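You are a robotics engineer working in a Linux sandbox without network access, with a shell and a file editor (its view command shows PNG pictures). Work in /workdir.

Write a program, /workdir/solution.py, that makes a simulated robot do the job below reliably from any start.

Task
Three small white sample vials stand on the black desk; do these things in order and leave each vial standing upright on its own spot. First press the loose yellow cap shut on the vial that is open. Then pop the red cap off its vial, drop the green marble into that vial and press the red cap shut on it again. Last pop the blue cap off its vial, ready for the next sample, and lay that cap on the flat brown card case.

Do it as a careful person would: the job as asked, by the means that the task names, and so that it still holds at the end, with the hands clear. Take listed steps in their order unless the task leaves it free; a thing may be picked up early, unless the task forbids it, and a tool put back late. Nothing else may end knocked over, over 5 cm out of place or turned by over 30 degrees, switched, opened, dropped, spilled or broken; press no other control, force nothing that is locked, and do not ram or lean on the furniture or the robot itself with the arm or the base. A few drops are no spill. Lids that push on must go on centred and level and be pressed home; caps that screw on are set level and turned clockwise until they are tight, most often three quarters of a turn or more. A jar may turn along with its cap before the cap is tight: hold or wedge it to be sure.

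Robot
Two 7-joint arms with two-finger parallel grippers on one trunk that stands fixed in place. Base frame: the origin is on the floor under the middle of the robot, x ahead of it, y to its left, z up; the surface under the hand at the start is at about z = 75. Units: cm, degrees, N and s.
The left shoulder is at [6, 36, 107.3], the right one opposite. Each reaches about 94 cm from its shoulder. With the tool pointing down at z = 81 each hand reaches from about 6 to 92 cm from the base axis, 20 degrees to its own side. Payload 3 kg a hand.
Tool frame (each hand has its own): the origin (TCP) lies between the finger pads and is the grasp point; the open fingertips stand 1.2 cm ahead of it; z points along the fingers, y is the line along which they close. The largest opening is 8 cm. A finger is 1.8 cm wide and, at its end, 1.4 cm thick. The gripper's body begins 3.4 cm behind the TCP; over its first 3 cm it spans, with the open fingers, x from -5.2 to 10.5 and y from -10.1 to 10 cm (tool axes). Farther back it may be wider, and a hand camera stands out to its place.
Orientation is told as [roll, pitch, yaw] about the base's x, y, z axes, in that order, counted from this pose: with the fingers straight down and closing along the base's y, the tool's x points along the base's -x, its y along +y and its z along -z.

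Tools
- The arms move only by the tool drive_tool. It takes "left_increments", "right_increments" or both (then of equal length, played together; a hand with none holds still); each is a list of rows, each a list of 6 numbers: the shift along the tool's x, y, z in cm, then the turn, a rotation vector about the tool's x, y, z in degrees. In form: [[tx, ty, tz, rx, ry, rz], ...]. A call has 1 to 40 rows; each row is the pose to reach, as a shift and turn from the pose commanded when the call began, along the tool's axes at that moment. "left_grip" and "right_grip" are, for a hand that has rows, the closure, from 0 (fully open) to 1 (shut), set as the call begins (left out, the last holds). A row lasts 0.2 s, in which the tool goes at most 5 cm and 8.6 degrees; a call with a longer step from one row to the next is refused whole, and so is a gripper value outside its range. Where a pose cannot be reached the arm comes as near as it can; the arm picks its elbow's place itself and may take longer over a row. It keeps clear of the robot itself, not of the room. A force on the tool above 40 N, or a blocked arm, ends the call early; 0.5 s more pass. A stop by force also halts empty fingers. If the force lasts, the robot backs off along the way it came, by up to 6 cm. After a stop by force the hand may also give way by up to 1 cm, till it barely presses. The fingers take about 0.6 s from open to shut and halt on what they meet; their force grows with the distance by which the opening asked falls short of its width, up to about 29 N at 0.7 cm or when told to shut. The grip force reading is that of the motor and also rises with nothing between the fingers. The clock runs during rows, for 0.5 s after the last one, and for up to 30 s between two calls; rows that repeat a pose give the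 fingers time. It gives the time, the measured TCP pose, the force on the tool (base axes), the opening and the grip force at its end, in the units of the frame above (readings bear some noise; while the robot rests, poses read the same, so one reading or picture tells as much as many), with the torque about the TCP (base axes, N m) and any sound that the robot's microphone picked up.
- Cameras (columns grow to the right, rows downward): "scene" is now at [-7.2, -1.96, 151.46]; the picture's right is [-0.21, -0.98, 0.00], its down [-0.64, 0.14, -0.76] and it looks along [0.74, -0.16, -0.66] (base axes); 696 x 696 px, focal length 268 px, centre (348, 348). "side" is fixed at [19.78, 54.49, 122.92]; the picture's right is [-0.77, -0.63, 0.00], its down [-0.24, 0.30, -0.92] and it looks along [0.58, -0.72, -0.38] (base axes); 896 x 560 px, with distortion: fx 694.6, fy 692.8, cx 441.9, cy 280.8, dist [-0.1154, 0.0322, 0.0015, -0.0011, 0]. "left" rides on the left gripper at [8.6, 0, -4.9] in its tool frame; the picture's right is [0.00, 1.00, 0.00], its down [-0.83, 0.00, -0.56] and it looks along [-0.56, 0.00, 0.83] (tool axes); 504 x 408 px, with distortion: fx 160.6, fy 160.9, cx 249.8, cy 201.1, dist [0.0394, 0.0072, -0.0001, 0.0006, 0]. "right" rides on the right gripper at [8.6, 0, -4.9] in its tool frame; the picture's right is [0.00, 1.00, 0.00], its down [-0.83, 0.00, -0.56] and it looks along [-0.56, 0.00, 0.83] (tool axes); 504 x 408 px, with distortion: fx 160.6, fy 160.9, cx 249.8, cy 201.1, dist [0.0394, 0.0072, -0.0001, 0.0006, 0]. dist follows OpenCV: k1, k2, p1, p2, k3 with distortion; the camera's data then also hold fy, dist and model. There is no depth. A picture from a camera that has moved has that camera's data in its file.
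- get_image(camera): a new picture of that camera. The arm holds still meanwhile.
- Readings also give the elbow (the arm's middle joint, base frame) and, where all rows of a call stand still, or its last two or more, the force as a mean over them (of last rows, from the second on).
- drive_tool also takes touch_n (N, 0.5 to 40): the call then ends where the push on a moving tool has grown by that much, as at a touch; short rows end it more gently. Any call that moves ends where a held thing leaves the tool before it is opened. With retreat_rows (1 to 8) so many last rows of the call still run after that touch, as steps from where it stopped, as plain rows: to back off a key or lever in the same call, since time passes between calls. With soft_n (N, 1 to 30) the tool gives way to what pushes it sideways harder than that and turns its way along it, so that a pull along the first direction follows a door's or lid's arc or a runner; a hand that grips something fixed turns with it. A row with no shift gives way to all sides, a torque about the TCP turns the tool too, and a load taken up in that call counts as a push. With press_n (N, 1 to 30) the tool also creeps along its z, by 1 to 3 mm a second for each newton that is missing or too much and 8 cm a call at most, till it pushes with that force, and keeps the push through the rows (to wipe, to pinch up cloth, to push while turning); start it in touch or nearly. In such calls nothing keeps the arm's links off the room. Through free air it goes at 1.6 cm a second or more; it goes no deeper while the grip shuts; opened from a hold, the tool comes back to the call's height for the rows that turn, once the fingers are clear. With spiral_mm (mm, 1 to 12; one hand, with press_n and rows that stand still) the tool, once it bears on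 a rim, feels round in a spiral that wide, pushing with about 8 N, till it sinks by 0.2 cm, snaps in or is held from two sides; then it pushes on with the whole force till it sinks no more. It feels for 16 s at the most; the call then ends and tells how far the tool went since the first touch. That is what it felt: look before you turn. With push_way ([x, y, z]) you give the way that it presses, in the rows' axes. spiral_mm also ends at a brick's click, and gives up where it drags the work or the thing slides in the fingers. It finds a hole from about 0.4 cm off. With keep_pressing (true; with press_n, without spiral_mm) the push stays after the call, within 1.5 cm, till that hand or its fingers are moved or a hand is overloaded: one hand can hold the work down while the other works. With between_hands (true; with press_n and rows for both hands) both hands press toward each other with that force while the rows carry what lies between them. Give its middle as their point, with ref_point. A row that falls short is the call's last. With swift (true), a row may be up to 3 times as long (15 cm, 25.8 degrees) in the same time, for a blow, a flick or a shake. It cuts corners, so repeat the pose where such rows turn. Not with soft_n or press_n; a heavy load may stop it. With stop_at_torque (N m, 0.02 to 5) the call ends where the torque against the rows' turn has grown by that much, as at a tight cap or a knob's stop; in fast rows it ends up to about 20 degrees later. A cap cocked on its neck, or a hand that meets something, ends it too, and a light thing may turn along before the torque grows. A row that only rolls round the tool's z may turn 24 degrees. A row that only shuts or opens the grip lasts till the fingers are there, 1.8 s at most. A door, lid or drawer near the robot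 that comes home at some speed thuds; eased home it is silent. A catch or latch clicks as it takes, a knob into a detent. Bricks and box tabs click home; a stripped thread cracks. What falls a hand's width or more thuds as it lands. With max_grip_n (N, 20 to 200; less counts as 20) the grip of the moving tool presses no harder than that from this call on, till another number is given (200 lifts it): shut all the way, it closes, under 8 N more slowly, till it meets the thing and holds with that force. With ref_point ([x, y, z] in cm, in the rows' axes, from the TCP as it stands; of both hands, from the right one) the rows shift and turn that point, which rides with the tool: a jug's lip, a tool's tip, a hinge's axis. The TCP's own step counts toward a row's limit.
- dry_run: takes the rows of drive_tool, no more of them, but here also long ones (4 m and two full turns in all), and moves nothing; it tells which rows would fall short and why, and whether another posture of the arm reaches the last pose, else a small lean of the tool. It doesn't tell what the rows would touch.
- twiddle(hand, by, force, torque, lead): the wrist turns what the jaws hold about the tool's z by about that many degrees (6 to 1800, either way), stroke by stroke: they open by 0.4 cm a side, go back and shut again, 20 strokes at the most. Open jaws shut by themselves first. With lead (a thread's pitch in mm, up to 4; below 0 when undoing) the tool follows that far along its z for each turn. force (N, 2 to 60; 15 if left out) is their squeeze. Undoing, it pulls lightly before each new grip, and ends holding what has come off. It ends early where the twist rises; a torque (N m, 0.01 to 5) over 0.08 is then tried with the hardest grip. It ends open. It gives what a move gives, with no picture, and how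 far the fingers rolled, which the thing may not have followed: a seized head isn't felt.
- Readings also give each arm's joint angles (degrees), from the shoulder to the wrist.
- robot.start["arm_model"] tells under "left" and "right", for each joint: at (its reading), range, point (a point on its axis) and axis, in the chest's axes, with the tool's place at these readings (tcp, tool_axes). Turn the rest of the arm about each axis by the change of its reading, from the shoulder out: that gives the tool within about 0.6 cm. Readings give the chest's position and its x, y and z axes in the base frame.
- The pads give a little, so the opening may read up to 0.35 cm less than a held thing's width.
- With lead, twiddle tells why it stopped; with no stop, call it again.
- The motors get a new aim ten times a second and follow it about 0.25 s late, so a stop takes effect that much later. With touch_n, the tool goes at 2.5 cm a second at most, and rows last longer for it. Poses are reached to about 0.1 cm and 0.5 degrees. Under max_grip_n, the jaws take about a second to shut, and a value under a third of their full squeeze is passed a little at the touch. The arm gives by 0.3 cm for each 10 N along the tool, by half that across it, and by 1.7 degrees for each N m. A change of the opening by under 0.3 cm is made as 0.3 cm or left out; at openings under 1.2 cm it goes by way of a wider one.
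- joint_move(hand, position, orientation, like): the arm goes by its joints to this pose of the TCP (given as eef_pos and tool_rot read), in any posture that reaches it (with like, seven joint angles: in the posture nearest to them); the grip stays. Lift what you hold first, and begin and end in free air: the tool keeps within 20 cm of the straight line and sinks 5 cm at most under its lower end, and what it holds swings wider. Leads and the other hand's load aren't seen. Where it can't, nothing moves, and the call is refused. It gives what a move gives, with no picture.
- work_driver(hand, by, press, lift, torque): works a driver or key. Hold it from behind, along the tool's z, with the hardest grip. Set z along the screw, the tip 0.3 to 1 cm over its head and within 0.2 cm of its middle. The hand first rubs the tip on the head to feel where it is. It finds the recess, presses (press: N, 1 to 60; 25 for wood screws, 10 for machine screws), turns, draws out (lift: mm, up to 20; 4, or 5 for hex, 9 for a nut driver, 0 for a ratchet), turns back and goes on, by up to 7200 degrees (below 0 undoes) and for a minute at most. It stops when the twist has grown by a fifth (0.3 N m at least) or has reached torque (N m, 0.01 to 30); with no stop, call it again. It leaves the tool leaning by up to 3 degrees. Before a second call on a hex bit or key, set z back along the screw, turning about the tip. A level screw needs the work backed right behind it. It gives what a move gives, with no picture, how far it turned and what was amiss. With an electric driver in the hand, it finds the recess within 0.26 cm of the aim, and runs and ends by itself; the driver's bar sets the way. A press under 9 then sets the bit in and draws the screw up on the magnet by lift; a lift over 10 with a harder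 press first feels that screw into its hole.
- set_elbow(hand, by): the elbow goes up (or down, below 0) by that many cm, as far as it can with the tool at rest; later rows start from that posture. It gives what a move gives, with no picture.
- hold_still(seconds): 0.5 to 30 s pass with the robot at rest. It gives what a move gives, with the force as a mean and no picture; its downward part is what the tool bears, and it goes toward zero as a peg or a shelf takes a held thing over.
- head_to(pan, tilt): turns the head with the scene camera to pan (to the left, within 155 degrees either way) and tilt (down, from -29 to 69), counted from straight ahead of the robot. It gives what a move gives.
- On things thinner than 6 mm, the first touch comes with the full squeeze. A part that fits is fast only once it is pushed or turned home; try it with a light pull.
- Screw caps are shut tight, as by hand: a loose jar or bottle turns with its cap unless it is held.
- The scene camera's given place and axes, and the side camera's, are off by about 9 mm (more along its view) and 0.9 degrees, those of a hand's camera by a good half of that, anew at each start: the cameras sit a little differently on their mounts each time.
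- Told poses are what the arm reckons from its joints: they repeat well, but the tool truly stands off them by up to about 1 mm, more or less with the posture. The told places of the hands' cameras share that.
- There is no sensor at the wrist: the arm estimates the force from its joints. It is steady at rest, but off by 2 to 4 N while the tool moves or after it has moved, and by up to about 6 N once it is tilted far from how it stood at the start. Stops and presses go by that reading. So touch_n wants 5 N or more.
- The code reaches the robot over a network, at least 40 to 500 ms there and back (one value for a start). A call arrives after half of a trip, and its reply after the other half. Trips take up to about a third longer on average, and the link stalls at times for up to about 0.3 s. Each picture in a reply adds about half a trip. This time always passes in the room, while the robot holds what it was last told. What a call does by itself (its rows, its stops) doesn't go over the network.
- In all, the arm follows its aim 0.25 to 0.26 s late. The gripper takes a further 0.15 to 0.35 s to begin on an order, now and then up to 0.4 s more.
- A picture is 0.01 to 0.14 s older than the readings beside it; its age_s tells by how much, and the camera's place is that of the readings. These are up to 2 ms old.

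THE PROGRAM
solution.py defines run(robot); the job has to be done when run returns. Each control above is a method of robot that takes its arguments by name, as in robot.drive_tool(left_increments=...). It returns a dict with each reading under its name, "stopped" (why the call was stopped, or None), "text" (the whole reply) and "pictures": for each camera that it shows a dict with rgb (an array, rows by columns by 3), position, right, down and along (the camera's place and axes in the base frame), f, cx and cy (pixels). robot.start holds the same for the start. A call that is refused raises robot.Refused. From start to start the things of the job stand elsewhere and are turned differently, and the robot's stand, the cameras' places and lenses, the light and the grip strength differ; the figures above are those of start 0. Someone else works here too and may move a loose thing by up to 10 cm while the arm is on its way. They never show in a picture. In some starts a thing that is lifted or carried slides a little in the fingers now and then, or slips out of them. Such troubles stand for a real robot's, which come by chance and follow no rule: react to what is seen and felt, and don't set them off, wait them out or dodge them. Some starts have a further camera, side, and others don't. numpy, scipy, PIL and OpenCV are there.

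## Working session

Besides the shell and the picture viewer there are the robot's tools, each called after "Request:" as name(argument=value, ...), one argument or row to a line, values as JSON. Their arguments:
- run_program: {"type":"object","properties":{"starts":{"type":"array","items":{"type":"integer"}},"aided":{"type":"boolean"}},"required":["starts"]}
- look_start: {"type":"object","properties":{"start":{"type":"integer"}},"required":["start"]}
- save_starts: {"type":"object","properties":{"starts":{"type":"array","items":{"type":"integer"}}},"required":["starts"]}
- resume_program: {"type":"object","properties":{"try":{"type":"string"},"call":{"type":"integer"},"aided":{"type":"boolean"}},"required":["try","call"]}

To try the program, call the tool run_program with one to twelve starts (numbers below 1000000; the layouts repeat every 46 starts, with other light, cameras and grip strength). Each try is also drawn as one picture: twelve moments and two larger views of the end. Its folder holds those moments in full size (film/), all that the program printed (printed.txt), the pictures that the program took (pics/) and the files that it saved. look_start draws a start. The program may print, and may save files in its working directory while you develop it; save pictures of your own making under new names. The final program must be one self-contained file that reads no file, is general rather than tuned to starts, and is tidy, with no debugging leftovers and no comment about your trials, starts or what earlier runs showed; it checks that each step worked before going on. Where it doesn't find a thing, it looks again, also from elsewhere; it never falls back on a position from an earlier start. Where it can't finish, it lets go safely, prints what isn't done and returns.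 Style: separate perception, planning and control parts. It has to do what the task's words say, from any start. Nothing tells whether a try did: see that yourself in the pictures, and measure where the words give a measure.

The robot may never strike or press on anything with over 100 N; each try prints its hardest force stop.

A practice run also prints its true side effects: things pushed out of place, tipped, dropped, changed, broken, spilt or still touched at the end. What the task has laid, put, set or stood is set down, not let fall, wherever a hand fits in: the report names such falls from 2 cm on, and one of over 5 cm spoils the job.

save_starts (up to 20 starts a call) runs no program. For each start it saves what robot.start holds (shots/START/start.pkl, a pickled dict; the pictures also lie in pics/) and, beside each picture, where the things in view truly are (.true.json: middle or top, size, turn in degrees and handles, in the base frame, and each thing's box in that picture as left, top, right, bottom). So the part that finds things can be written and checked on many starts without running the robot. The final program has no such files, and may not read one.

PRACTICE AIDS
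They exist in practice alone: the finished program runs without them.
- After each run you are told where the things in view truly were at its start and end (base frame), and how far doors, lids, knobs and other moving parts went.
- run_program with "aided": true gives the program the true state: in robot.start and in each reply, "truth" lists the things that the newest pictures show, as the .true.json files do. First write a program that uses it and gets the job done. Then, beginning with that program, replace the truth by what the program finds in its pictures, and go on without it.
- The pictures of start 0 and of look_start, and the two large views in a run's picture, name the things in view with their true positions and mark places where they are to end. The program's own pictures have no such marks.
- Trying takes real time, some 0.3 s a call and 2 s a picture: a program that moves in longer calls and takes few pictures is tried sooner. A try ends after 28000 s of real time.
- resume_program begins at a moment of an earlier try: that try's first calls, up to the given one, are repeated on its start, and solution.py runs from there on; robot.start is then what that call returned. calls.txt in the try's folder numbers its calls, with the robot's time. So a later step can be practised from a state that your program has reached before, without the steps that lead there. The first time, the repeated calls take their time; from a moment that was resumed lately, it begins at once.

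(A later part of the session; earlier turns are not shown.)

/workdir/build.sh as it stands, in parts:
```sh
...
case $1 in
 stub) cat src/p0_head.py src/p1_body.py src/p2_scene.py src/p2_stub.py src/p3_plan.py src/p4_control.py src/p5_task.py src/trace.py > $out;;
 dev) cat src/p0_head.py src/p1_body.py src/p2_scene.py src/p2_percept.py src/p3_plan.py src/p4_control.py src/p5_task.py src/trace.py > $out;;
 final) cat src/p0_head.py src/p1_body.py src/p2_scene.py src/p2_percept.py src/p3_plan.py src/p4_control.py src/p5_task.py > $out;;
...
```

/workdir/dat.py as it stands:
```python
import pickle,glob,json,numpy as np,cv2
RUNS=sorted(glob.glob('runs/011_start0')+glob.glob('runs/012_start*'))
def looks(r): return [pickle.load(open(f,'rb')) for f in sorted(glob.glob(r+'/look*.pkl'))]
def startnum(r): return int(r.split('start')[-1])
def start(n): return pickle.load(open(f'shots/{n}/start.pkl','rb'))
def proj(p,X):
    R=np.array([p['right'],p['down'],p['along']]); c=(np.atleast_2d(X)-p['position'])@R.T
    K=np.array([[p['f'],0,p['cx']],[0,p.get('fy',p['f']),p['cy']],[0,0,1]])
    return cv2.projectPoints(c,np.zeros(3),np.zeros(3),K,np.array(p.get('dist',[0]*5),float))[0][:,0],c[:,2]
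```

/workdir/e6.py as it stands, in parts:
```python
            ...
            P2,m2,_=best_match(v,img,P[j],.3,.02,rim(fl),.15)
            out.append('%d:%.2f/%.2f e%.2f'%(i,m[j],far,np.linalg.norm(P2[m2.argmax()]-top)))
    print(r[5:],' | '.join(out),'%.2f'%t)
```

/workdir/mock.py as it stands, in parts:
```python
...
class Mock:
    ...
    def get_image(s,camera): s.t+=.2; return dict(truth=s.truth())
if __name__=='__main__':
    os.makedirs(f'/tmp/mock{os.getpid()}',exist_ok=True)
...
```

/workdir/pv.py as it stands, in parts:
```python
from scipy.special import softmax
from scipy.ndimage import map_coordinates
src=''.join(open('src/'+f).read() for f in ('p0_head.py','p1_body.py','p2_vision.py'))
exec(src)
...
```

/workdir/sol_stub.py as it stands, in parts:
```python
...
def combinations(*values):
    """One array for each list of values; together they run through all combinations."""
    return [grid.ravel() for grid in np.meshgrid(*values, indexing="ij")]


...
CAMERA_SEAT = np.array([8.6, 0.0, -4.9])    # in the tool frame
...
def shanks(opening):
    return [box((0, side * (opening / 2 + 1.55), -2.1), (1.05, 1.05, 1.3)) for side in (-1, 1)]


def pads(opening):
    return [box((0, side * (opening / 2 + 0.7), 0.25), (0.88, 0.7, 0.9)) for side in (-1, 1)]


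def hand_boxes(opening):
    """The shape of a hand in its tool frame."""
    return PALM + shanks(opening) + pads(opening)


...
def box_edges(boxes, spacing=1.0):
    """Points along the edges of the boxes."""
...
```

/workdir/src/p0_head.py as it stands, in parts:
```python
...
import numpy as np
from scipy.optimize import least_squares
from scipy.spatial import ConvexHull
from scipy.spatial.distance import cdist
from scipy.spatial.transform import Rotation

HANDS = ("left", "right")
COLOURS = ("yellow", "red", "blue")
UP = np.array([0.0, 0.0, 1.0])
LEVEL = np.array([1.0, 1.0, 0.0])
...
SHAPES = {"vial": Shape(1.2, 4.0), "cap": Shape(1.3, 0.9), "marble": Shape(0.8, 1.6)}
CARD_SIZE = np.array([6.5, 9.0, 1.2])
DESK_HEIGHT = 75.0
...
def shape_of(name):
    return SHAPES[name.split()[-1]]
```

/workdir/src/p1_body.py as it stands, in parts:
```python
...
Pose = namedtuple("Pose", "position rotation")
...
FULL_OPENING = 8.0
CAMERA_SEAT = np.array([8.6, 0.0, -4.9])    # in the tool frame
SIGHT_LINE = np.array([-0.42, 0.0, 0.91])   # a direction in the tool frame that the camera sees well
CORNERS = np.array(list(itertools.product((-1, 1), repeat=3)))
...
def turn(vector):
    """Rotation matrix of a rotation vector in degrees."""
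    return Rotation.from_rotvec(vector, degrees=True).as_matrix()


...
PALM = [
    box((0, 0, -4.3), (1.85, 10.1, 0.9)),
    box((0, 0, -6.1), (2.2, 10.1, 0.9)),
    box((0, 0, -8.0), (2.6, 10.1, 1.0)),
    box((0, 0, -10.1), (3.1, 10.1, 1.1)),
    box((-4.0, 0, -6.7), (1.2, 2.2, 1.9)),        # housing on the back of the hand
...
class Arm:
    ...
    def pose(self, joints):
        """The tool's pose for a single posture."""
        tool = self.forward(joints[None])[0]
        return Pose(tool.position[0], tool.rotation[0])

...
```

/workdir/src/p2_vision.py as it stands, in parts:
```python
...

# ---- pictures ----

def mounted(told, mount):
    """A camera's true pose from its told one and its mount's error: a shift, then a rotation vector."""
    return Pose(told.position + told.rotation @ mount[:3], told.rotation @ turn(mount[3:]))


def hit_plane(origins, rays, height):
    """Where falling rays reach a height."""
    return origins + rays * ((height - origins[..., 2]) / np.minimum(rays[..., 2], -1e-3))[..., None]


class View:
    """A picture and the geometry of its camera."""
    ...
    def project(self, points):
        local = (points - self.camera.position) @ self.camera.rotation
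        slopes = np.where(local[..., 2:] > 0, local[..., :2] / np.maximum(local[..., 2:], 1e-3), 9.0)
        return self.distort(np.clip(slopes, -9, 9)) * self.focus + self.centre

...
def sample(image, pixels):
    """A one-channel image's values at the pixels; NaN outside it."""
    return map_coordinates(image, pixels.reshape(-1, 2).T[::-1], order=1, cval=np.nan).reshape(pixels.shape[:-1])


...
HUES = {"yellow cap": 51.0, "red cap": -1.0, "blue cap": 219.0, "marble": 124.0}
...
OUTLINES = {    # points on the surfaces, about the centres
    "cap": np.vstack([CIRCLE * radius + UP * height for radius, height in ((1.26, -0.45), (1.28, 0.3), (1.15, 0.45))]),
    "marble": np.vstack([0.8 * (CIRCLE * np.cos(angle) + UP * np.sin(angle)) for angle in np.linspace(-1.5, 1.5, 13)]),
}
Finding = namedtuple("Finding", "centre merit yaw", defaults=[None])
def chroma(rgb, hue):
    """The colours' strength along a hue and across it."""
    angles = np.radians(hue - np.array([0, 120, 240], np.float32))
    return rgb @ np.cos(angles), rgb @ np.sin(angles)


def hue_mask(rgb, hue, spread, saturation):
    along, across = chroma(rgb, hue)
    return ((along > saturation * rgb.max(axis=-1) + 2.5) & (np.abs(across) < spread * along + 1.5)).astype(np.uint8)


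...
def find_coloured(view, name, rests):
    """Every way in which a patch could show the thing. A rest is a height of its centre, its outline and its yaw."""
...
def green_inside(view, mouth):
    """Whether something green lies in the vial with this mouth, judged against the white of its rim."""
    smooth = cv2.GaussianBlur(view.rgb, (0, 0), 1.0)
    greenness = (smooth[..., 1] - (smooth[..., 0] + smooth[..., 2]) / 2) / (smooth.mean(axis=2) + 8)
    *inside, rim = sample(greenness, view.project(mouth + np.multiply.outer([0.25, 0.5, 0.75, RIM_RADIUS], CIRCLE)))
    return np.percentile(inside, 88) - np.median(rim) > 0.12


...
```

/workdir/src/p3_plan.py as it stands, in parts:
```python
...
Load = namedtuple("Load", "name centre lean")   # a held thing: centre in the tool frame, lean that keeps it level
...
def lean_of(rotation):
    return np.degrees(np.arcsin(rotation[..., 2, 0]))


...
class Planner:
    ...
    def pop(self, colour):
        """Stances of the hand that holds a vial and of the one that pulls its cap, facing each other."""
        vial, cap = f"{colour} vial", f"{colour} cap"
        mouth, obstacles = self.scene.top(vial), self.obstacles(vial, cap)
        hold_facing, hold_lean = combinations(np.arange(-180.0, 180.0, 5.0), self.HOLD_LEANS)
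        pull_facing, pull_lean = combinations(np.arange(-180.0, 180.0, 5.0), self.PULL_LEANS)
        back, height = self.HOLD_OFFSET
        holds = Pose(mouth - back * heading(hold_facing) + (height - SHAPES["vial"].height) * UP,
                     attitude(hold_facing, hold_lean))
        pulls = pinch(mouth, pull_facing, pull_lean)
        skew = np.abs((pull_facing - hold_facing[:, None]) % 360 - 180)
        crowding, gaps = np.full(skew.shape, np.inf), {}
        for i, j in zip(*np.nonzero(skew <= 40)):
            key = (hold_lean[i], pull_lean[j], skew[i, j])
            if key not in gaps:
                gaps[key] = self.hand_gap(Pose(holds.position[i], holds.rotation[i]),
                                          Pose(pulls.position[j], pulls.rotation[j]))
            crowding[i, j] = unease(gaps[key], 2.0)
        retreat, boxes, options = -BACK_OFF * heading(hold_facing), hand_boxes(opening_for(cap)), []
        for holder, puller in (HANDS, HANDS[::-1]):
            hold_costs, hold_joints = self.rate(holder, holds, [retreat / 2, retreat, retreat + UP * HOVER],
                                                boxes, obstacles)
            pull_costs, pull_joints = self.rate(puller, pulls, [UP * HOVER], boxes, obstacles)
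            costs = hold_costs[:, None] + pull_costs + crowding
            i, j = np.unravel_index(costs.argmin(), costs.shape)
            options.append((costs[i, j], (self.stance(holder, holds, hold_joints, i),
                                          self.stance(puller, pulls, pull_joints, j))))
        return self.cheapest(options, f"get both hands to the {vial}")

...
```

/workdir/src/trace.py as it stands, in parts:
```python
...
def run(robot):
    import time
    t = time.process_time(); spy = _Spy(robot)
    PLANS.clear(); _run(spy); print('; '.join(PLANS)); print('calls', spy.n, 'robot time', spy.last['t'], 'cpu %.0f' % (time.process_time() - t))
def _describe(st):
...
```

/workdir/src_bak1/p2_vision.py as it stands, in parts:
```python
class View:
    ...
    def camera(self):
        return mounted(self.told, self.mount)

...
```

```bash
cd /workdir && cat > src/p2_scene.py <<'E'


# ---- what is known ----

class Scene:
    """What is known of the desk and the things on it."""

    TALL_RADIUS = 1.2
    UNMAPPED_HEIGHT = 22.0    # the hands stay this far over the desk until they have seen what stands on it

    def __init__(self):
        self.desk = DESK_HEIGHT
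        self.places = {}                # the centre of each thing that is known to rest somewhere
        self.yaws = {}                  # how the card case is turned, and the axis of a cap that stands on its edge
        self.tracks = {}                # the sightings of each thing since it last moved
        self.shut = {"red", "blue"}     # the colours of the caps that sit on their vials
        self.homes = {}                 # the places before any thing was handled
        self.tall = np.zeros((0, 3))    # points of tall things nearby

    @property
    def floor(self):
        return self.desk + (0.0 if self.homes else self.UNMAPPED_HEIGHT)

    def ground(self):
        """Where things are and were, so where the desk is free of furniture."""
        return np.array([*self.homes.values(), *self.places.values()])

    def middle(self):
        return np.append((self.ground().min(axis=0) + self.ground().max(axis=0))[:2] / 2, self.desk)

    def top(self, name):
        return self.places[name] + UP * shape_of(name).height / 2

    def forget(self, name):
        for record in (self.places, self.yaws, self.tracks):
            record.pop(name, None)

    def expect(self, name, centre):
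        self.forget(name)
        self.places[name] = centre

    def seat_cap(self, colour):
        self.shut.add(colour)
        self.expect(f"{colour} cap", self.top(f"{colour} vial") + UP * SHAPES["cap"].height / 2)

    def over_vial(self, point, vial):
        return vial in self.places and np.linalg.norm((point - self.places[vial]) * LEVEL) < SHAPES["vial"].radius

    def over_card(self, point, inset=0.0):
        return "card" in self.places and all(
            np.abs((point - self.places["card"]) @ turn([0, 0, self.yaws["card"]]))[:2] < CARD_SIZE[:2] / 2 - inset)

    def in_vial(self, name, vial):
        return name in self.places and self.over_vial(self.places[name], vial)

    def on_card(self, name):
        return (name in self.places and name not in self.yaws
                and self.over_card(self.places[name], shape_of(name).radius / 2))
E
cat > src/p2_percept.py <<'E'


Sighting = namedtuple("Sighting", "source told ray height")    # the ray is in the camera's frame


class Eyes:
    """Keeps the scene up to date from the pictures, and gauges from them how the cameras sit on their mounts."""

    MOUNT_SPREADS = {"left": 0.5, "right": 0.5, "scene": 0.9}    # in cm and in degrees
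    MERITS = {"cap": (0.45, 0.75), "marble": (0.45, 0.8), "vial": (0.35, 0.7), "card": (0.5, 0.92)}
    CLOSE = 20.0      # the latest sighting from within this distance counts alone
    RANGE = 30.0      # how far from the middle of the things one is looked for
    STRAY = 12.0      # how far from its last place a thing is looked for

    def __init__(self, robot):
        self.robot, self.scene = robot, Scene()
        self.mounts = {source: np.zeros(6) for source in self.MOUNT_SPREADS}
        self.loads = dict.fromkeys(HANDS)
        self.landmarks = []    # every track that a coloured thing has had
        self.overviews = []    # the pictures from which the room is mapped

    def glance(self):
        """Get a first idea of where the things are, from the pictures of the start."""
        pictures = self.robot.start["pictures"]
        self.overviews = [(source, pictures[source]) for source in self.mounts if source in pictures]
        for source, picture in self.overviews:
            if source in HANDS or not self.scene.places:
                self.absorb(View(source, picture, self.mounts[source]))

    def look(self, hand, pose):
        """Take a picture with the hand, which is at the pose; tells the names of the things seen."""
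        return self.digest(hand, pose, self.robot.get_image(camera=hand)["pictures"][hand])

    def digest(self, hand, pose, picture):
        if not self.scene.homes:
            self.overviews.append((hand, picture))
        seen = self.absorb(View(hand, picture, self.mounts[hand]))
        if self.loads[hand]:
            self.gauge_load(View(hand, picture, self.mounts[hand]), pose)
        return seen

    # ---- finding the things ----

    def absorb(self, view):
        scene = self.scene
        held = [load.name for load in self.loads.values() if load]
        names = ["card"] * bool(scene.places) + [f"{colour} vial" for colour in COLOURS if colour not in scene.shut]
        seen = {name for name in [*names, *HUES] if name not in held and self.note(view, name)}
        self.calibrate()
        for name, track in scene.tracks.items():
            points, weights = self.track_points(track, self.mounts)
            close = np.linalg.norm(points[-1] - track[-1].told.position) < self.CLOSE
            scene.places[name] = points[-1] if close else np.average(points, axis=0, weights=weights ** 2)
        for colour in scene.shut:
            if f"{colour} cap" in scene.places:
                drop = (SHAPES["cap"].height + SHAPES["vial"].height) / 2
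                scene.expect(f"{colour} vial", scene.places[f"{colour} cap"] - UP * drop)
        return seen

    def findings(self, view, name):
        scene, expected = self.scene, self.scene.places.get(name)
        if name in HUES:
            return self.coloured_findings(view, name)
        if not scene.places:
            return []
        around, reach = (scene.middle(), self.RANGE) if expected is None else (expected, self.STRAY)
        return (find_card if name == "card" else find_rim)(view, np.append(around[:2], scene.desk), reach, expected)

    def coloured_findings(self, view, name):
        """Findings of a cap or the marble on each thing that it could rest on."""
        scene, shape, outline = self.scene, shape_of(name), OUTLINES[name.split()[-1]]
        vials = [f"{colour} vial" for colour in COLOURS if colour not in scene.shut and f"{colour} vial" in scene.places]
        vial_top = scene.desk + SHAPES["vial"].height
        if name.split()[0] in scene.shut:
            return find_coloured(view, name, [(vial_top + shape.height / 2, outline, None)])
        findings = []
        if name == "marble":
            findings += [Finding(scene.places[vial] - 0.8 * UP, 1.0) for vial in vials
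                         if vial in scene.tracks and scene.tracks[vial][-1].told is view.told
                         and green_inside(view, scene.top(vial))]
        stands = [(shape.height / 2, outline, None)]
        if name != "marble":
            stands += [(shape.radius, outline @ (turn([0, 0, yaw]) @ turn([0, 90, 0])).T, yaw)
                       for yaw in np.arange(0.0, 180.0, 12.0)]
        supports = [(scene.desk, lambda point: not scene.over_card(point)),
                    (scene.desk + CARD_SIZE[2], scene.over_card),
                    (vial_top, lambda point: any(scene.over_vial(point, vial) for vial in vials))]
        for level, bears in supports:
            rests = [(level + rise, points, yaw) for rise, points, yaw in stands]
            findings += [finding for finding in find_coloured(view, name, rests) if bears(finding.centre)]
        return findings

    def note(self, view, name):
        """Add the most credible finding of a thing to its track, or begin a new one; tells if there was any."""
        scene = self.scene
        in_place, elsewhere = self.MERITS[name.split()[-1]]
        gate = 0.9 if scene.homes else 3.0
        options = []
        for finding in self.findings(view, name):
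            stays = name in scene.places and np.linalg.norm(finding.centre - scene.places[name]) < gate
            credit = finding.merit - (in_place if stays else elsewhere)
            if credit > 0 and (not scene.places or np.linalg.norm(finding.centre - scene.middle()) < 1.5 * self.RANGE):
                options.append((credit - 0.1 * (name in HUES and finding.yaw is not None), stays, finding))
        if not options:
            return False
        _, stays, finding = max(options, key=lambda option: option[0])
        if not stays or name not in scene.tracks:
            scene.tracks[name] = []
            if name in HUES:
                self.landmarks.append(scene.tracks[name])
        ray = (finding.centre - view.camera.position) @ view.camera.rotation
        scene.tracks[name].append(Sighting(view.source, view.told, ray, finding.centre[2]))
        scene.places[name] = finding.centre
        scene.yaws.pop(name, None)
        if finding.yaw is not None:
            scene.yaws[name] = finding.yaw
        return True

    def gauge_load(self, view, pose):
        """Measure where the thing that the hand holds sits between its fingers."""
        load = self.loads[view.source]
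        expected = pose.position + pose.rotation @ load.centre
        tilt = Rotation.from_rotvec((lean_of(pose.rotation) - load.lean) * -pose.rotation[:, 1], degrees=True)
        rest = (expected[2], tilt.apply(OUTLINES[load.name.split()[-1]]), None)
        findings = [finding for finding in find_coloured(view, load.name, [rest])
                    if finding.merit > 0.5 and np.linalg.norm(finding.centre - expected) < 1.2]
        if findings:
            centre = max(findings, key=lambda finding: finding.merit).centre
            self.loads[view.source] = load._replace(centre=(centre - pose.position) @ pose.rotation)

    # ---- gauging the cameras ----

    @staticmethod
    def track_points(track, mounts):
        """Where each sighting puts the thing, and the inverse of how far off that may be."""
        turns = {source: turn(mount[3:]) for source, mount in mounts.items()}
        origins = np.array([told.position + told.rotation @ mounts[source][:3] for source, told, _, _ in track])
        rays = np.array([told.rotation @ turns[source] @ ray for source, told, ray, _ in track])
        points = hit_plane(origins, rays, np.array([sighting.height for sighting in track]))
        return points, 1 / (0.04 + 0.002 * np.sum(rays ** 2, axis=1) / np.abs(rays[:, 2]))

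    def calibrate(self):
        """Find the mounts' errors under which the sightings of each resting thing agree best."""
        spreads = np.repeat(list(self.MOUNT_SPREADS.values()), 6)

        def disagreement(values):
            mounts, parts = dict(zip(self.mounts, values.reshape(-1, 6))), [values / spreads]
            for track in self.landmarks:
                if len(track) > 1:
                    points, weights = self.track_points(track, mounts)
                    parts.append((points - np.average(points, axis=0, weights=weights ** 2))[:, :2].T * weights)
            return np.concatenate(parts, axis=None)

        fit = least_squares(disagreement, np.concatenate(list(self.mounts.values())), loss="soft_l1", max_nfev=20)
        self.mounts = dict(zip(self.mounts, fit.x.reshape(-1, 6)))

    # ---- the room ----

    def map_room(self):
        self.scene.homes = dict(self.scene.places)
E
python - <<'E'
s=open('/workdir/src/p0_head.py').read()
s=s.replace("from scipy.optimize","from scipy.ndimage import map_coordinates\nfrom scipy.optimize").replace("import Rotation\n","import Rotation\nfrom scipy.special import softmax\n")
open('/workdir/src/p0_head.py','w').write(s)
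E
cat > replay.py <<'E'
import sys,time
src=''.join(open('src/'+f).read() for f in ('p0_head.py','p1_body.py','p2_vision.py','p2_scene.py','p2_percept.py','p3_plan.py'))
exec(compile(src,'cat.py','exec')); open('v/cat.py','w').write(src)
from dat import *
class R: pass
def replay(r,verbose=False,upto=999):
    L=looks(r); rob=R(); rob.start=pickle.load(open(r+'/start.pkl','rb')) if glob.glob(r+'/start.pkl') else start(startnum(r)); e=Eyes(rob); sc=e.scene; t0=time.process_time()
    e.glance(); true={}; errs={}; log=[]
    for i,d in enumerate(L[:upto]):
        if i==8: e.map_room()
        true.update(d['got']); h=d['hand']; pose=Pose(*d['pose'])
        for c in COLOURS:
            if c in d['shut'] and c not in sc.shut: sc.seat_cap(c); e.loads[h]=None
            if c not in d['shut'] and c in sc.shut: sc.shut.remove(c)
        if d['load'] and not e.loads[h]:
            ld=Load(*d['load']); e.loads[h]=ld._replace(centre=ld.centre+np.random.randn(3)*.05); sc.forget(ld.name)
        if not d['load']:
            for k in HANDS:
                if e.loads[k]:
                    n=e.loads[k].name; e.loads[k]=None
                    if n!='marble' and n in d['got']: sc.expect(n,true[n]+np.random.randn(3)*.1*LEVEL)
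        seen=e.digest(h,pose,d['picture'])
        cam=d['picture']['position']
        # the target: nearest to the line under the TCP
        tg=min((n for n in true if not(e.loads[h] and e.loads[h].name==n) and not('vial' in n and n.split()[0] in sc.shut)),key=lambda n:np.linalg.norm(true[n]-pose.position))
        close=np.linalg.norm(true[tg]-pose.position)<10 and i>=8
        msg=''
        if close:
            if tg in seen:
                er=np.linalg.norm(sc.places[tg]-true[tg]); errs.setdefault(tg.split()[-1],[]).append(er)
                if er>(.2 if tg!='card' else .5): msg+=f' target {tg} err {(sc.places[tg]-true[tg]).round(2)} yaw {sc.yaws.get(tg)}'
            elif not(d['load'] and L[i-1]['load']): msg+=f' MISSED {tg}'
        if e.loads[h] and e.loads[h].name in d['got']:
            v=pose.position+pose.rotation@e.loads[h].centre-d['got'][e.loads[h].name]; errs.setdefault('load',[]).append(np.linalg.norm(v[:2]))
            if np.linalg.norm(v[:2])>.2: msg+=f' load err {v.round(2)}'
        for n in seen:
            if n in d['got'] and i>=7 and np.linalg.norm(sc.places[n]-true[n])>(.6 if n!='card' else 1): msg+=f' OFF {n} {(sc.places[n]-true[n]).round(1)}'
            if n in HUES and n in sc.yaws: msg+=f' EDGE {n} {sc.yaws[n]}'
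        if i==7: msg+=' survey '+' '.join('%s %.2f'%(n,np.linalg.norm(sc.places[n]-true[n])) if n in sc.places else n+' NONE' for n in sorted(true))
        if verbose: msg+=' '+str(sorted(seen))
        if msg: log.append(f'  {i}{h[0]}{msg}')
    print(r[5:],'cpu %.0f'%(time.process_time()-t0),{k:'%.2f/%.2f'%(np.mean(v),np.max(v)) for k,v in errs.items()},*[e.mounts[h].round(2) for h in HANDS]); print('\n'.join(log),flush=True)
    return e
if __name__=='__main__':
    for r in ([x for a in sys.argv[1:] for x in sorted(glob.glob('runs/'+a))] or RUNS): replay(r)
E
time python replay.py
```

```text
011_start0 cpu 12 {'cap': '0.09/0.16', 'vial': '0.09/0.12', 'load': '0.10/0.19', 'marble': '0.11/0.11', 'card': '0.42/0.56'} [0.06 0.61 1.05 0.22 0.1  0.21] [ 0.37 -0.28 -0.67  0.22  0.21 -0.3 ]
  7l survey blue cap 0.09 blue vial 0.08 card 0.11 marble 0.14 red cap 0.05 red vial 0.01 yellow cap 0.13 yellow vial 0.22
  42r target card err [ 0.51 -0.23 -0.  ] yaw 74.36034516781882
012_start1 cpu 13 {'cap': '0.10/0.17', 'vial': '0.09/0.14', 'load': '0.06/0.12', 'marble': '0.10/0.13', 'card': '0.36/0.54'} [-0.28  0.61 -0.03  0.41 -0.02 -0.55] [ 0.1  -0.57 -0.17  0.04 -0.09  0.04]
  7r survey blue cap 0.11 blue vial 0.10 card 0.24 marble 0.14 red cap 0.13 red vial 0.12 yellow cap 0.08 yellow vial 0.15
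  40r target card err [ 0.51  0.18 -0.  ] yaw 11.877712925627414
012_start2 cpu 11 {'cap': '0.09/0.20', 'vial': '0.10/0.11', 'load': '0.10/0.22', 'marble': '0.19/0.21', 'card': '0.47/0.66'} [ 0.05  0.47  0.01  0.04  0.02 -0.59] [-0.27 -0.82  0.51 -0.32  0.05 -0.18]
  7r survey blue cap 0.16 blue vial 0.15 card 0.31 marble 0.23 red cap 0.14 red vial 0.13 yellow cap 0.12 yellow vial 0.22
  12r load err [-0.12  0.18 -0.1 ]
  19r MISSED red cap
  22l target marble err [0.07 0.2  0.  ] yaw None
  26l load err [-0.03  0.2   0.22]
  28l target red cap err [0.14 0.14 0.05] yaw None
  36l OFF card [ 1.2 -0.2 -0. ]
  40r target card err [ 0.66 -0.   -0.  ] yaw 76.02187972170351
012_start3 cpu 11 {'cap': '0.12/0.18', 'vial': '0.13/0.16', 'load': '0.12/0.27', 'marble': '0.15/0.16', 'card': '0.32/0.35'} [-0.39  0.16 -0.88  0.27 -0.   -0.04] [ 0.57  0.11  0.15  0.3  -0.22  1.09]
  7r survey blue cap 0.08 blue vial 0.07 card 0.24 marble 0.21 red cap 0.08 red vial 0.06 yellow cap 0.09 yellow vial 0.14
  20r MISSED card
  41r load err [-0.23  0.14  0.05]
012_start4 cpu 19 {'cap': '0.15/0.23', 'vial': '0.13/0.15', 'load': '0.19/0.31', 'marble': '0.08/0.09', 'card': '0.36/0.41'} [-0.21  0.59  1.16  0.3   0.31  0.09] [ 0.47  0.39 -0.38  0.12  0.86 -0.34]
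  7r survey blue cap 0.17 blue vial 0.16 card 0.17 marble 0.07 red cap 0.16 red vial 0.15 yellow cap 0.17 yellow vial 0.25
  11r load err [ 0.16  0.13 -0.01]
  12r load err [ 0.16  0.13 -0.06]
  13r target yellow cap err [-0.01  0.2  -0.05] yaw None
  14r target red cap err [-0.06  0.21 -0.05] yaw None
  18l target red cap err [-0.06  0.19 -0.05] yaw None
  20r MISSED yellow cap
  26l load err [-0.24  0.09  0.01]
  31r load err [0.04 0.31 0.05]
  32r load err [0.04 0.25 0.1 ]
012_start5 cpu 17 {'cap': '0.08/0.14', 'vial': '0.03/0.06', 'load': '0.08/0.14', 'marble': '0.12/0.13', 'card': '0.45/0.76'} [-0.39  0.23 -0.25  0.45  0.05 -0.33] [-0.17  0.02  0.11  0.13  0.19  0.14]
  7r survey blue cap 0.12 blue vial 0.10 card 0.20 marble 0.14 red cap 0.08 red vial 0.06 yellow cap 0.09 yellow vial 0.24
  20r MISSED red vial
  40r target card err [ 0.7 -0.3 -0. ] yaw 80.57868718429563
012_start7 cpu 15 {'cap': '0.13/0.18', 'vial': '0.13/0.17', 'load': '0.13/0.27', 'marble': '0.10/0.14', 'card': '0.72/0.72'} [ 0.06 -0.13  0.48  0.43  0.1  -0.58] [-0.49 -0.39  0.89  0.63  0.03 -0.45]
  7r survey blue cap 0.12 blue vial 0.11 card 0.50 marble 0.20 red cap 0.14 red vial 0.13 yellow cap 0.12 yellow vial 0.23
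  40l EDGE blue cap 168.0
  41l EDGE blue cap 156.0
  42l EDGE blue cap 156.0
  43l EDGE blue cap 156.0
  44l load err [-0.19  0.16  0.  ]
  45l target card err [ 0.61 -0.4  -0.  ] yaw 152.43023027498177 load err [-0.17  0.21 -0.09]
real	1m38.388s
user	1m38.300s
sys	0m0.607s
```

```bash
cd /workdir && cat > e9.py <<'E'
from replay import *
def hidden_mask(view):
    # own fingers and palm, from the shape model
    m=np.zeros(view.rgb.shape[:2],np.uint8)
    if view.source=='scene': return m
    Rt=view.told.rotation@CAM.T; pos=view.told.position-Rt@CAMERA_SEAT
    for b in hand_boxes(8.0)[:2]+shanks(8.)+pads(8.):
        px=view.project(box_edges([b._replace(half=b.half+.3)],.7)@Rt.T+pos)
        cv2.fillConvexPoly(m,cv2.convexHull(np.clip(px,-2000,2000).astype(np.int32)),1)
    return m
a=np.radians(34.28); CAM=np.column_stack([[0,1,0],[-np.cos(a),0,-np.sin(a)],[-np.sin(a),0,np.cos(a)]])
rows=[]
for r in RUNS:
    e=replay(r,upto=8); sc=e.scene
    tab=np.array([t['centre'] for d in looks(r)[:8] for t in d['truth'] if t['name']=='tablet'][0])
    pickle.dump((e.overviews,e.mounts,sc.middle(),tab),open(r+'/ov.pkl','wb'))
    ims=[]
    for s,p in e.overviews:
        v=View(s,p,e.mounts[s]); m=hue_mask(cv2.GaussianBlur(v.rgb,(0,0),1),208,.45,.35); h=hidden_mask(v)
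        im=(255*(v.rgb/255)**.7).astype(np.uint8); im[m>0]=(255,0,255); im[h>0]=im[h>0]//2+np.array([0,80,0],np.uint8)
        ims.append(cv2.resize(im,(168,136),interpolation=cv2.INTER_AREA))
    rows.append(np.hstack(ims))
cv2.imwrite('v/a.png',np.vstack(rows)[...,::-1])
E
python e9.py | grep -v survey
```

```text
011_start0 cpu 5 {} [ 0.19  0.41  1.18 -0.07 -0.11  0.19] [ 0.46 -0.34 -0.46  0.13  0.09 -0.29]
012_start1 cpu 7 {} [-0.2   0.34 -0.   -0.   -0.15 -0.46] [ 0.08 -0.59 -0.01  0.06 -0.03  0.09]
012_start2 cpu 5 {} [ 0.15  0.32  0.08 -0.15 -0.12 -0.56] [-0.23 -0.77  0.64 -0.25  0.05 -0.12]
012_start3 cpu 5 {} [-0.27 -0.07 -0.73 -0.04 -0.17 -0.06] [ 0.66 -0.06  0.31  0.07 -0.33  1.06]
012_start4 cpu 12 {} [-0.03  0.35  1.19 -0.05  0.08  0.09] [ 0.47  0.3  -0.18  0.03  0.89 -0.29]
012_start5 cpu 8 {} [-0.38 -0.02 -0.16  0.11 -0.01 -0.31] [-0.12 -0.1   0.24 -0.03  0.14  0.09]
012_start7 cpu 5 {} [ 0.03 -0.33  0.49  0.09  0.17 -0.33] [-0.24 -0.54  0.85  0.35 -0.28 -0.54]
```

View /workdir/v/a.png

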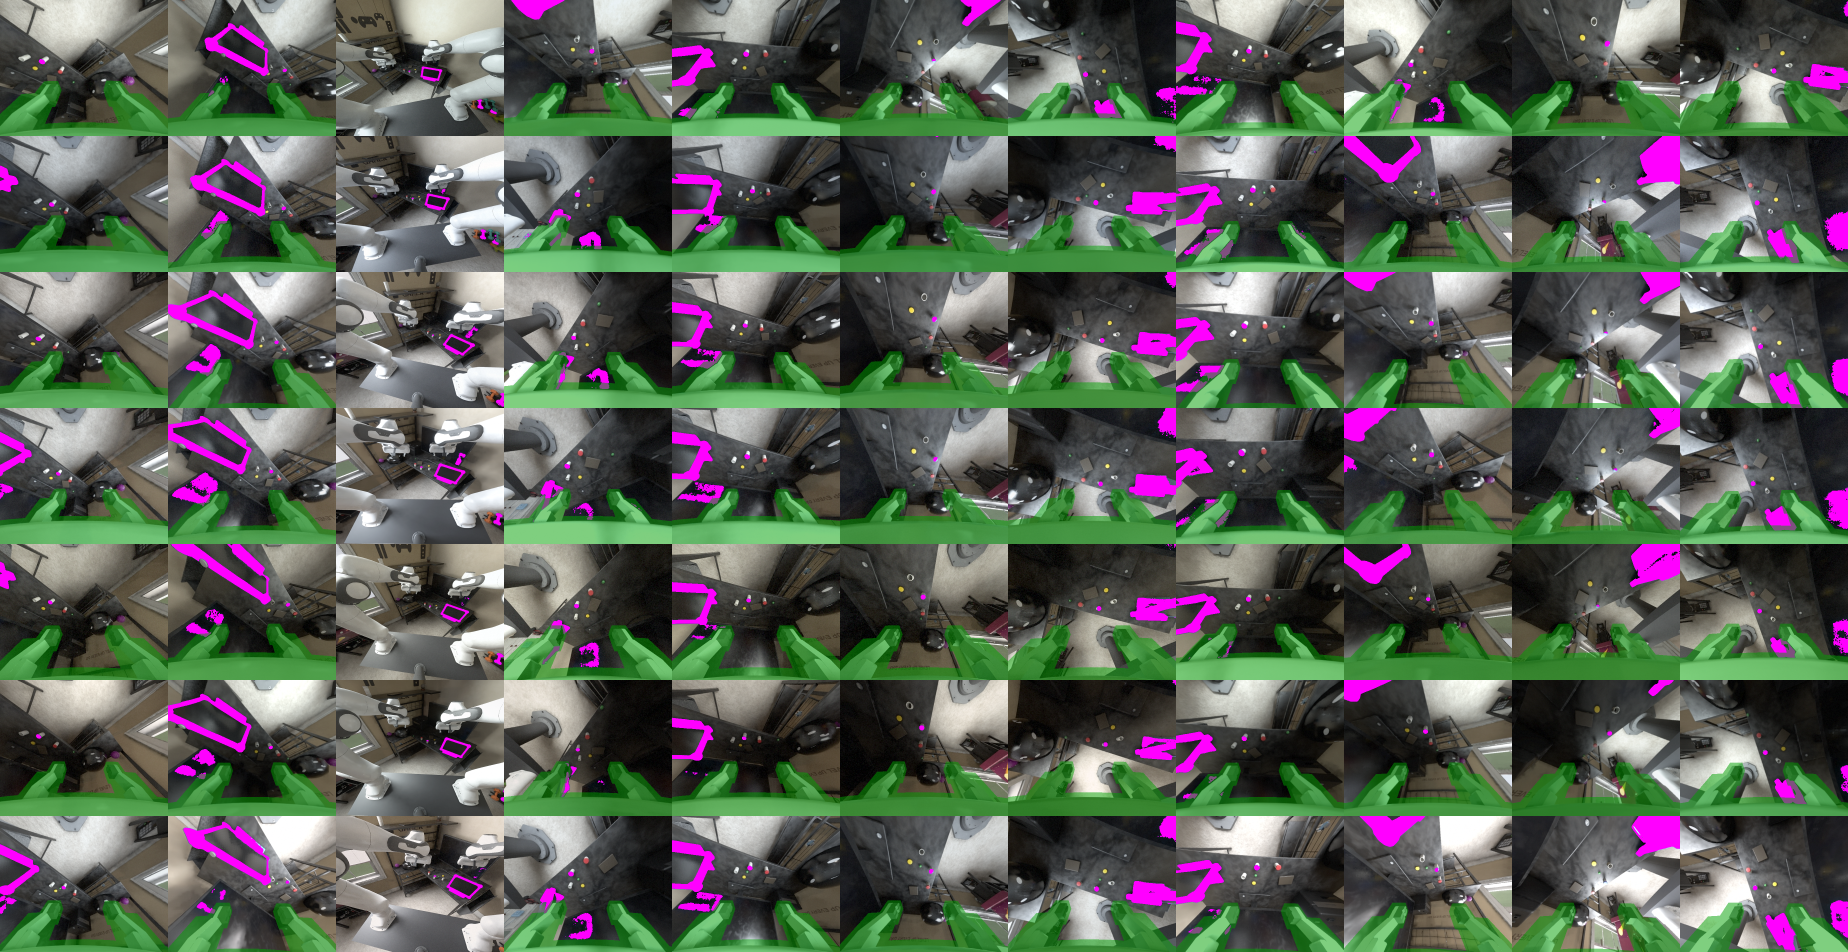

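```bash
cd /workdir && cat > e10.py <<'E'
from replay import *
exec(open('e9.py').read().split('rows=[]')[0].split('from replay import *')[1])
rows=[]
for r in RUNS:
    ov,mounts,mid,tab=pickle.load(open(r+'/ov.pkl','rb')); t=time.time()
    g=np.arange(-48,48.1,.8); V=mid+np.column_stack(combinations(g,g,np.arange(.6,23,.8))); hits=np.zeros(len(V),int)
    for s,p in ov:
        if s=='scene': continue
        v=View(s,p,mounts[s]); m=cv2.dilate(hue_mask(cv2.GaussianBlur(v.rgb,(0,0),1),208,.45,.35),np.ones((3,3),np.uint8)).astype(np.float32)
        m[hidden_mask(v)>0]=np.nan
        q=sample(m,v.project(V)); keep=~(q<.1); V=V[keep]; hits=(hits+(q>=.1))[keep]
    o=tab-[50.1,-26.8,85.1]; w=np.array([.515,.857,0]); n=np.array([.857,-.515,0]); a=np.radians(22); up=UP*np.cos(a)+n*np.sin(a); c=np.array([50.1,-26.8,85.3])+o-.5*n
    T=np.array([c+a*w+b*up for a in np.linspace(-13.4,13.4,14) for b in np.linspace(-10.3,10.3,10)])
    ims=[]
    for A,B in ((w,n),(w,-UP),(n,-UP)):
        im=np.zeros((200,400 if A is w else 260,3),np.uint8)
        for k,col in ((2,(255,80,0)),(3,(0,200,0)),(4,(255,255,255))):
            for P in V[(hits>=k)]: cv2.circle(im,(int(im.shape[1]/2+6*(P-tab)@A),int(100+6*(P-tab)@B)),1,col,-1)
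        for P in T: cv2.circle(im,(int(im.shape[1]/2+6*(P-tab)@A),int(100+6*(P-tab)@B)),1,(0,0,255),-1)
        im[-1]=im[:,-1]=90; ims.append(im)
    rows.append(np.hstack(ims)); far=np.linalg.norm(V-tab,axis=1)>22
    print(r,[(int((hits>=k).sum()),int(((hits>=k)&far).sum())) for k in (2,3,4)],'%.1f'%(time.time()-t))
cv2.imwrite('v/a.png',np.vstack(rows))
E
python e10.py
```

```text
runs/011_start0 [(2061, 332), (1089, 29), (620, 26)] 0.4
runs/012_start1 [(3674, 1839), (2410, 1007), (1749, 565)] 0.4
runs/012_start2 [(2623, 1036), (1688, 555), (1064, 247)] 0.3
runs/012_start3 [(4089, 2495), (2166, 1036), (1578, 807)] 0.3
runs/012_start4 [(1660, 430), (1344, 229), (1176, 131)] 0.3
runs/012_start5 [(1539, 39), (1193, 34), (1071, 33)] 0.3
runs/012_start7 [(2532, 1386), (1473, 456), (1179, 277)] 0.3
```

View /workdir/v/a.png

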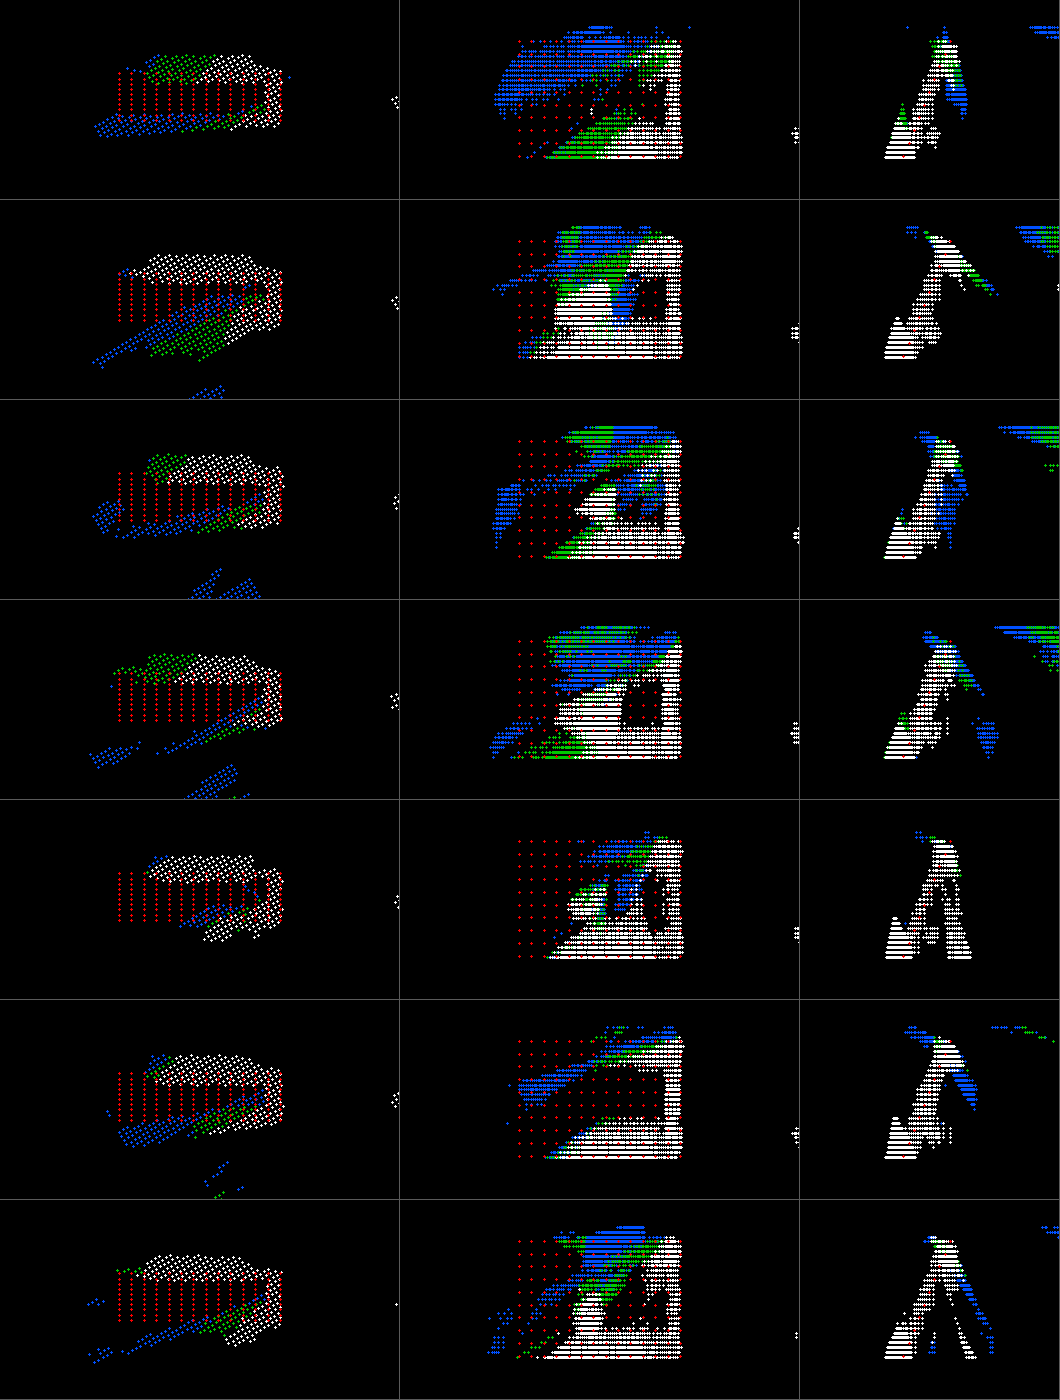

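```bash
cd /workdir && python - <<'E'
s=open('src/p2_vision.py').read()
s+='''

# ---- tall things, by their colour from many sides ----

def own_hand_mask(view):
    """Where the picture of a hand's camera shows that hand, with its fingers wide open."""
    mask = np.zeros(view.rgb.shape[:2], np.uint8)
    rotation = view.told.rotation @ CAMERA_AXES.T
    for part in PALM[:2] + shanks(FULL_OPENING) + pads(FULL_OPENING):
        points = (box_edges([part._replace(half=part.half + 0.3)]) - CAMERA_SEAT) @ rotation.T + view.told.position
        cv2.fillConvexPoly(mask, cv2.convexHull(np.clip(view.project(points), -2000, 2000).astype(np.int32)), 1)
    return mask > 0


def tablet_mask(view, slack):
    """1 where the picture shows the blue of the tablet and its stand, widened by some pixels; dim mirrorings are 0."""
    smooth = cv2.GaussianBlur(view.rgb, (0, 0), 1.0)
    mask = hue_mask(smooth, 208.0, 0.45, 0.35) & (chroma(smooth, 208.0)[0] > 0.07 * np.percentile(smooth, 97))
    return cv2.dilate(mask, np.ones((2 * slack + 1,) * 2, np.uint8)).astype(np.float32)


def carve_tablet(views, middle, height):
    """Points of the tablet: the cells of the space over the desk that look blue from wherever they are seen."""
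    cell = 0.8
    ticks = [np.arange(-48.0, 48.1, cell)] * 2 + [np.arange(0.6, height, cell)]
    cells = np.indices([len(tick) for tick in ticks]).reshape(3, -1).T
    points, votes = middle + np.column_stack(combinations(*ticks)), np.zeros(len(cells))
    for view in views:
        if view.source in HANDS:
            blue = sample(np.where(own_hand_mask(view), np.nan, tablet_mask(view, 1)), view.project(points))
            stays = ~(blue < 0.1)
            cells, points, votes = cells[stays], points[stays], (votes + (blue >= 0.1))[stays]
    for view in views:
        if view.source not in HANDS:
            votes += 2 * (sample(tablet_mask(view, 3), view.project(points)) > 0.1)
    cells, points = cells[votes >= 4], points[votes >= 4]
    grid = np.zeros([len(tick) for tick in ticks], bool)
    grid[tuple(cells.T)] = True
    parts = label(grid, np.ones((3, 3, 3)))[0][tuple(cells.T)]
    standing = [part for part in np.unique(parts)
                if cells[parts == part, 2].min() < 3 and cells[parts == part, 2].max() * cell > 2 * SHAPES["vial"].height]
    cells, points = cells[np.isin(parts, standing)], points[np.isin(parts, standing)]
    blocks = np.unique(cells // 2, axis=0, return_inverse=True)[1].ravel()
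    return np.array([points[blocks == block].mean(axis=0) for block in np.unique(blocks)]).reshape(-1, 3)
'''
open('src/p2_vision.py','w').write(s)
s=open('src/p0_head.py').read().replace("import map_coordinates","import label, map_coordinates"); open('src/p0_head.py','w').write(s)
s=open('src/p1_body.py').read().replace("SIGHT_LINE =","CAMERA_AXES = np.array([[0.0, -0.826, -0.563], [1.0, 0.0, 0.0], [0.0, -0.563, 0.826]])\nSIGHT_LINE ="); open('src/p1_body.py','w').write(s.rstrip()+'\n')
s=open('src/p2_percept.py').read()
s=s.replace("""        self.scene.homes = dict(self.scene.places)
""","""        views = [View(source, picture, self.mounts[source]) for source, picture in self.overviews]
        self.scene.tall = carve_tablet(views, self.scene.middle(), self.scene.UNMAPPED_HEIGHT)
        self.scene.homes = dict(self.scene.places)
""").replace("close = np.linalg","close = name != \"card\" and np.linalg")
open('src/p2_percept.py','w').write(s)
E
cat > e10.py <<'E'
from replay import *
rows=[]
for r in ([x for a in sys.argv[1:] for x in sorted(glob.glob('runs/'+a))] or RUNS):
    ov,mounts,mid,tab=pickle.load(open(r+'/ov.pkl','rb')); t=time.time()
    V=carve_tablet([View(s,p,mounts[s]) for s,p in ov],mid,22)
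    o=tab-[50.1,-26.8,85.1]; w=np.array([.515,.857,0]); n=np.array([.857,-.515,0]); a=np.radians(22); up=UP*np.cos(a)+n*np.sin(a); c=np.array([50.1,-26.8,85.3])+o-.5*n
    T=np.array([c+a*w+b*up for a in np.linspace(-13.4,13.4,14) for b in np.linspace(-10.3,10.3,10)])
    ims=[]
    for A,B in ((w,n),(w,-UP),(n,-UP)):
        im=np.zeros((160,300 if A is w else 260,3),np.uint8)
        for P in V: cv2.circle(im,(int(im.shape[1]/2+6*(P-tab)@A),int(80+6*(P-tab)@B)),6,(255,255,255),-1)
        for P in T: cv2.circle(im,(int(im.shape[1]/2+6*(P-tab)@A),int(80+6*(P-tab)@B)),1,(0,0,255),-1)
        im[-1]=im[:,-1]=90; ims.append(im)
    rows.append(np.hstack(ims)); far=np.linalg.norm(V-tab,axis=1)>22
    print(r,len(V),far.sum(),'%.1f'%(time.time()-t))
cv2.imwrite('v/a.png',np.vstack(rows))
E
python e10.py
```

```text
runs/011_start0 334 0 0.3
runs/012_start1 383 0 0.3
runs/012_start2 295 0 0.3
runs/012_start3 290 0 0.3
runs/012_start4 271 0 0.3
runs/012_start5 274 0 0.3
runs/012_start7 239 0 0.2
```

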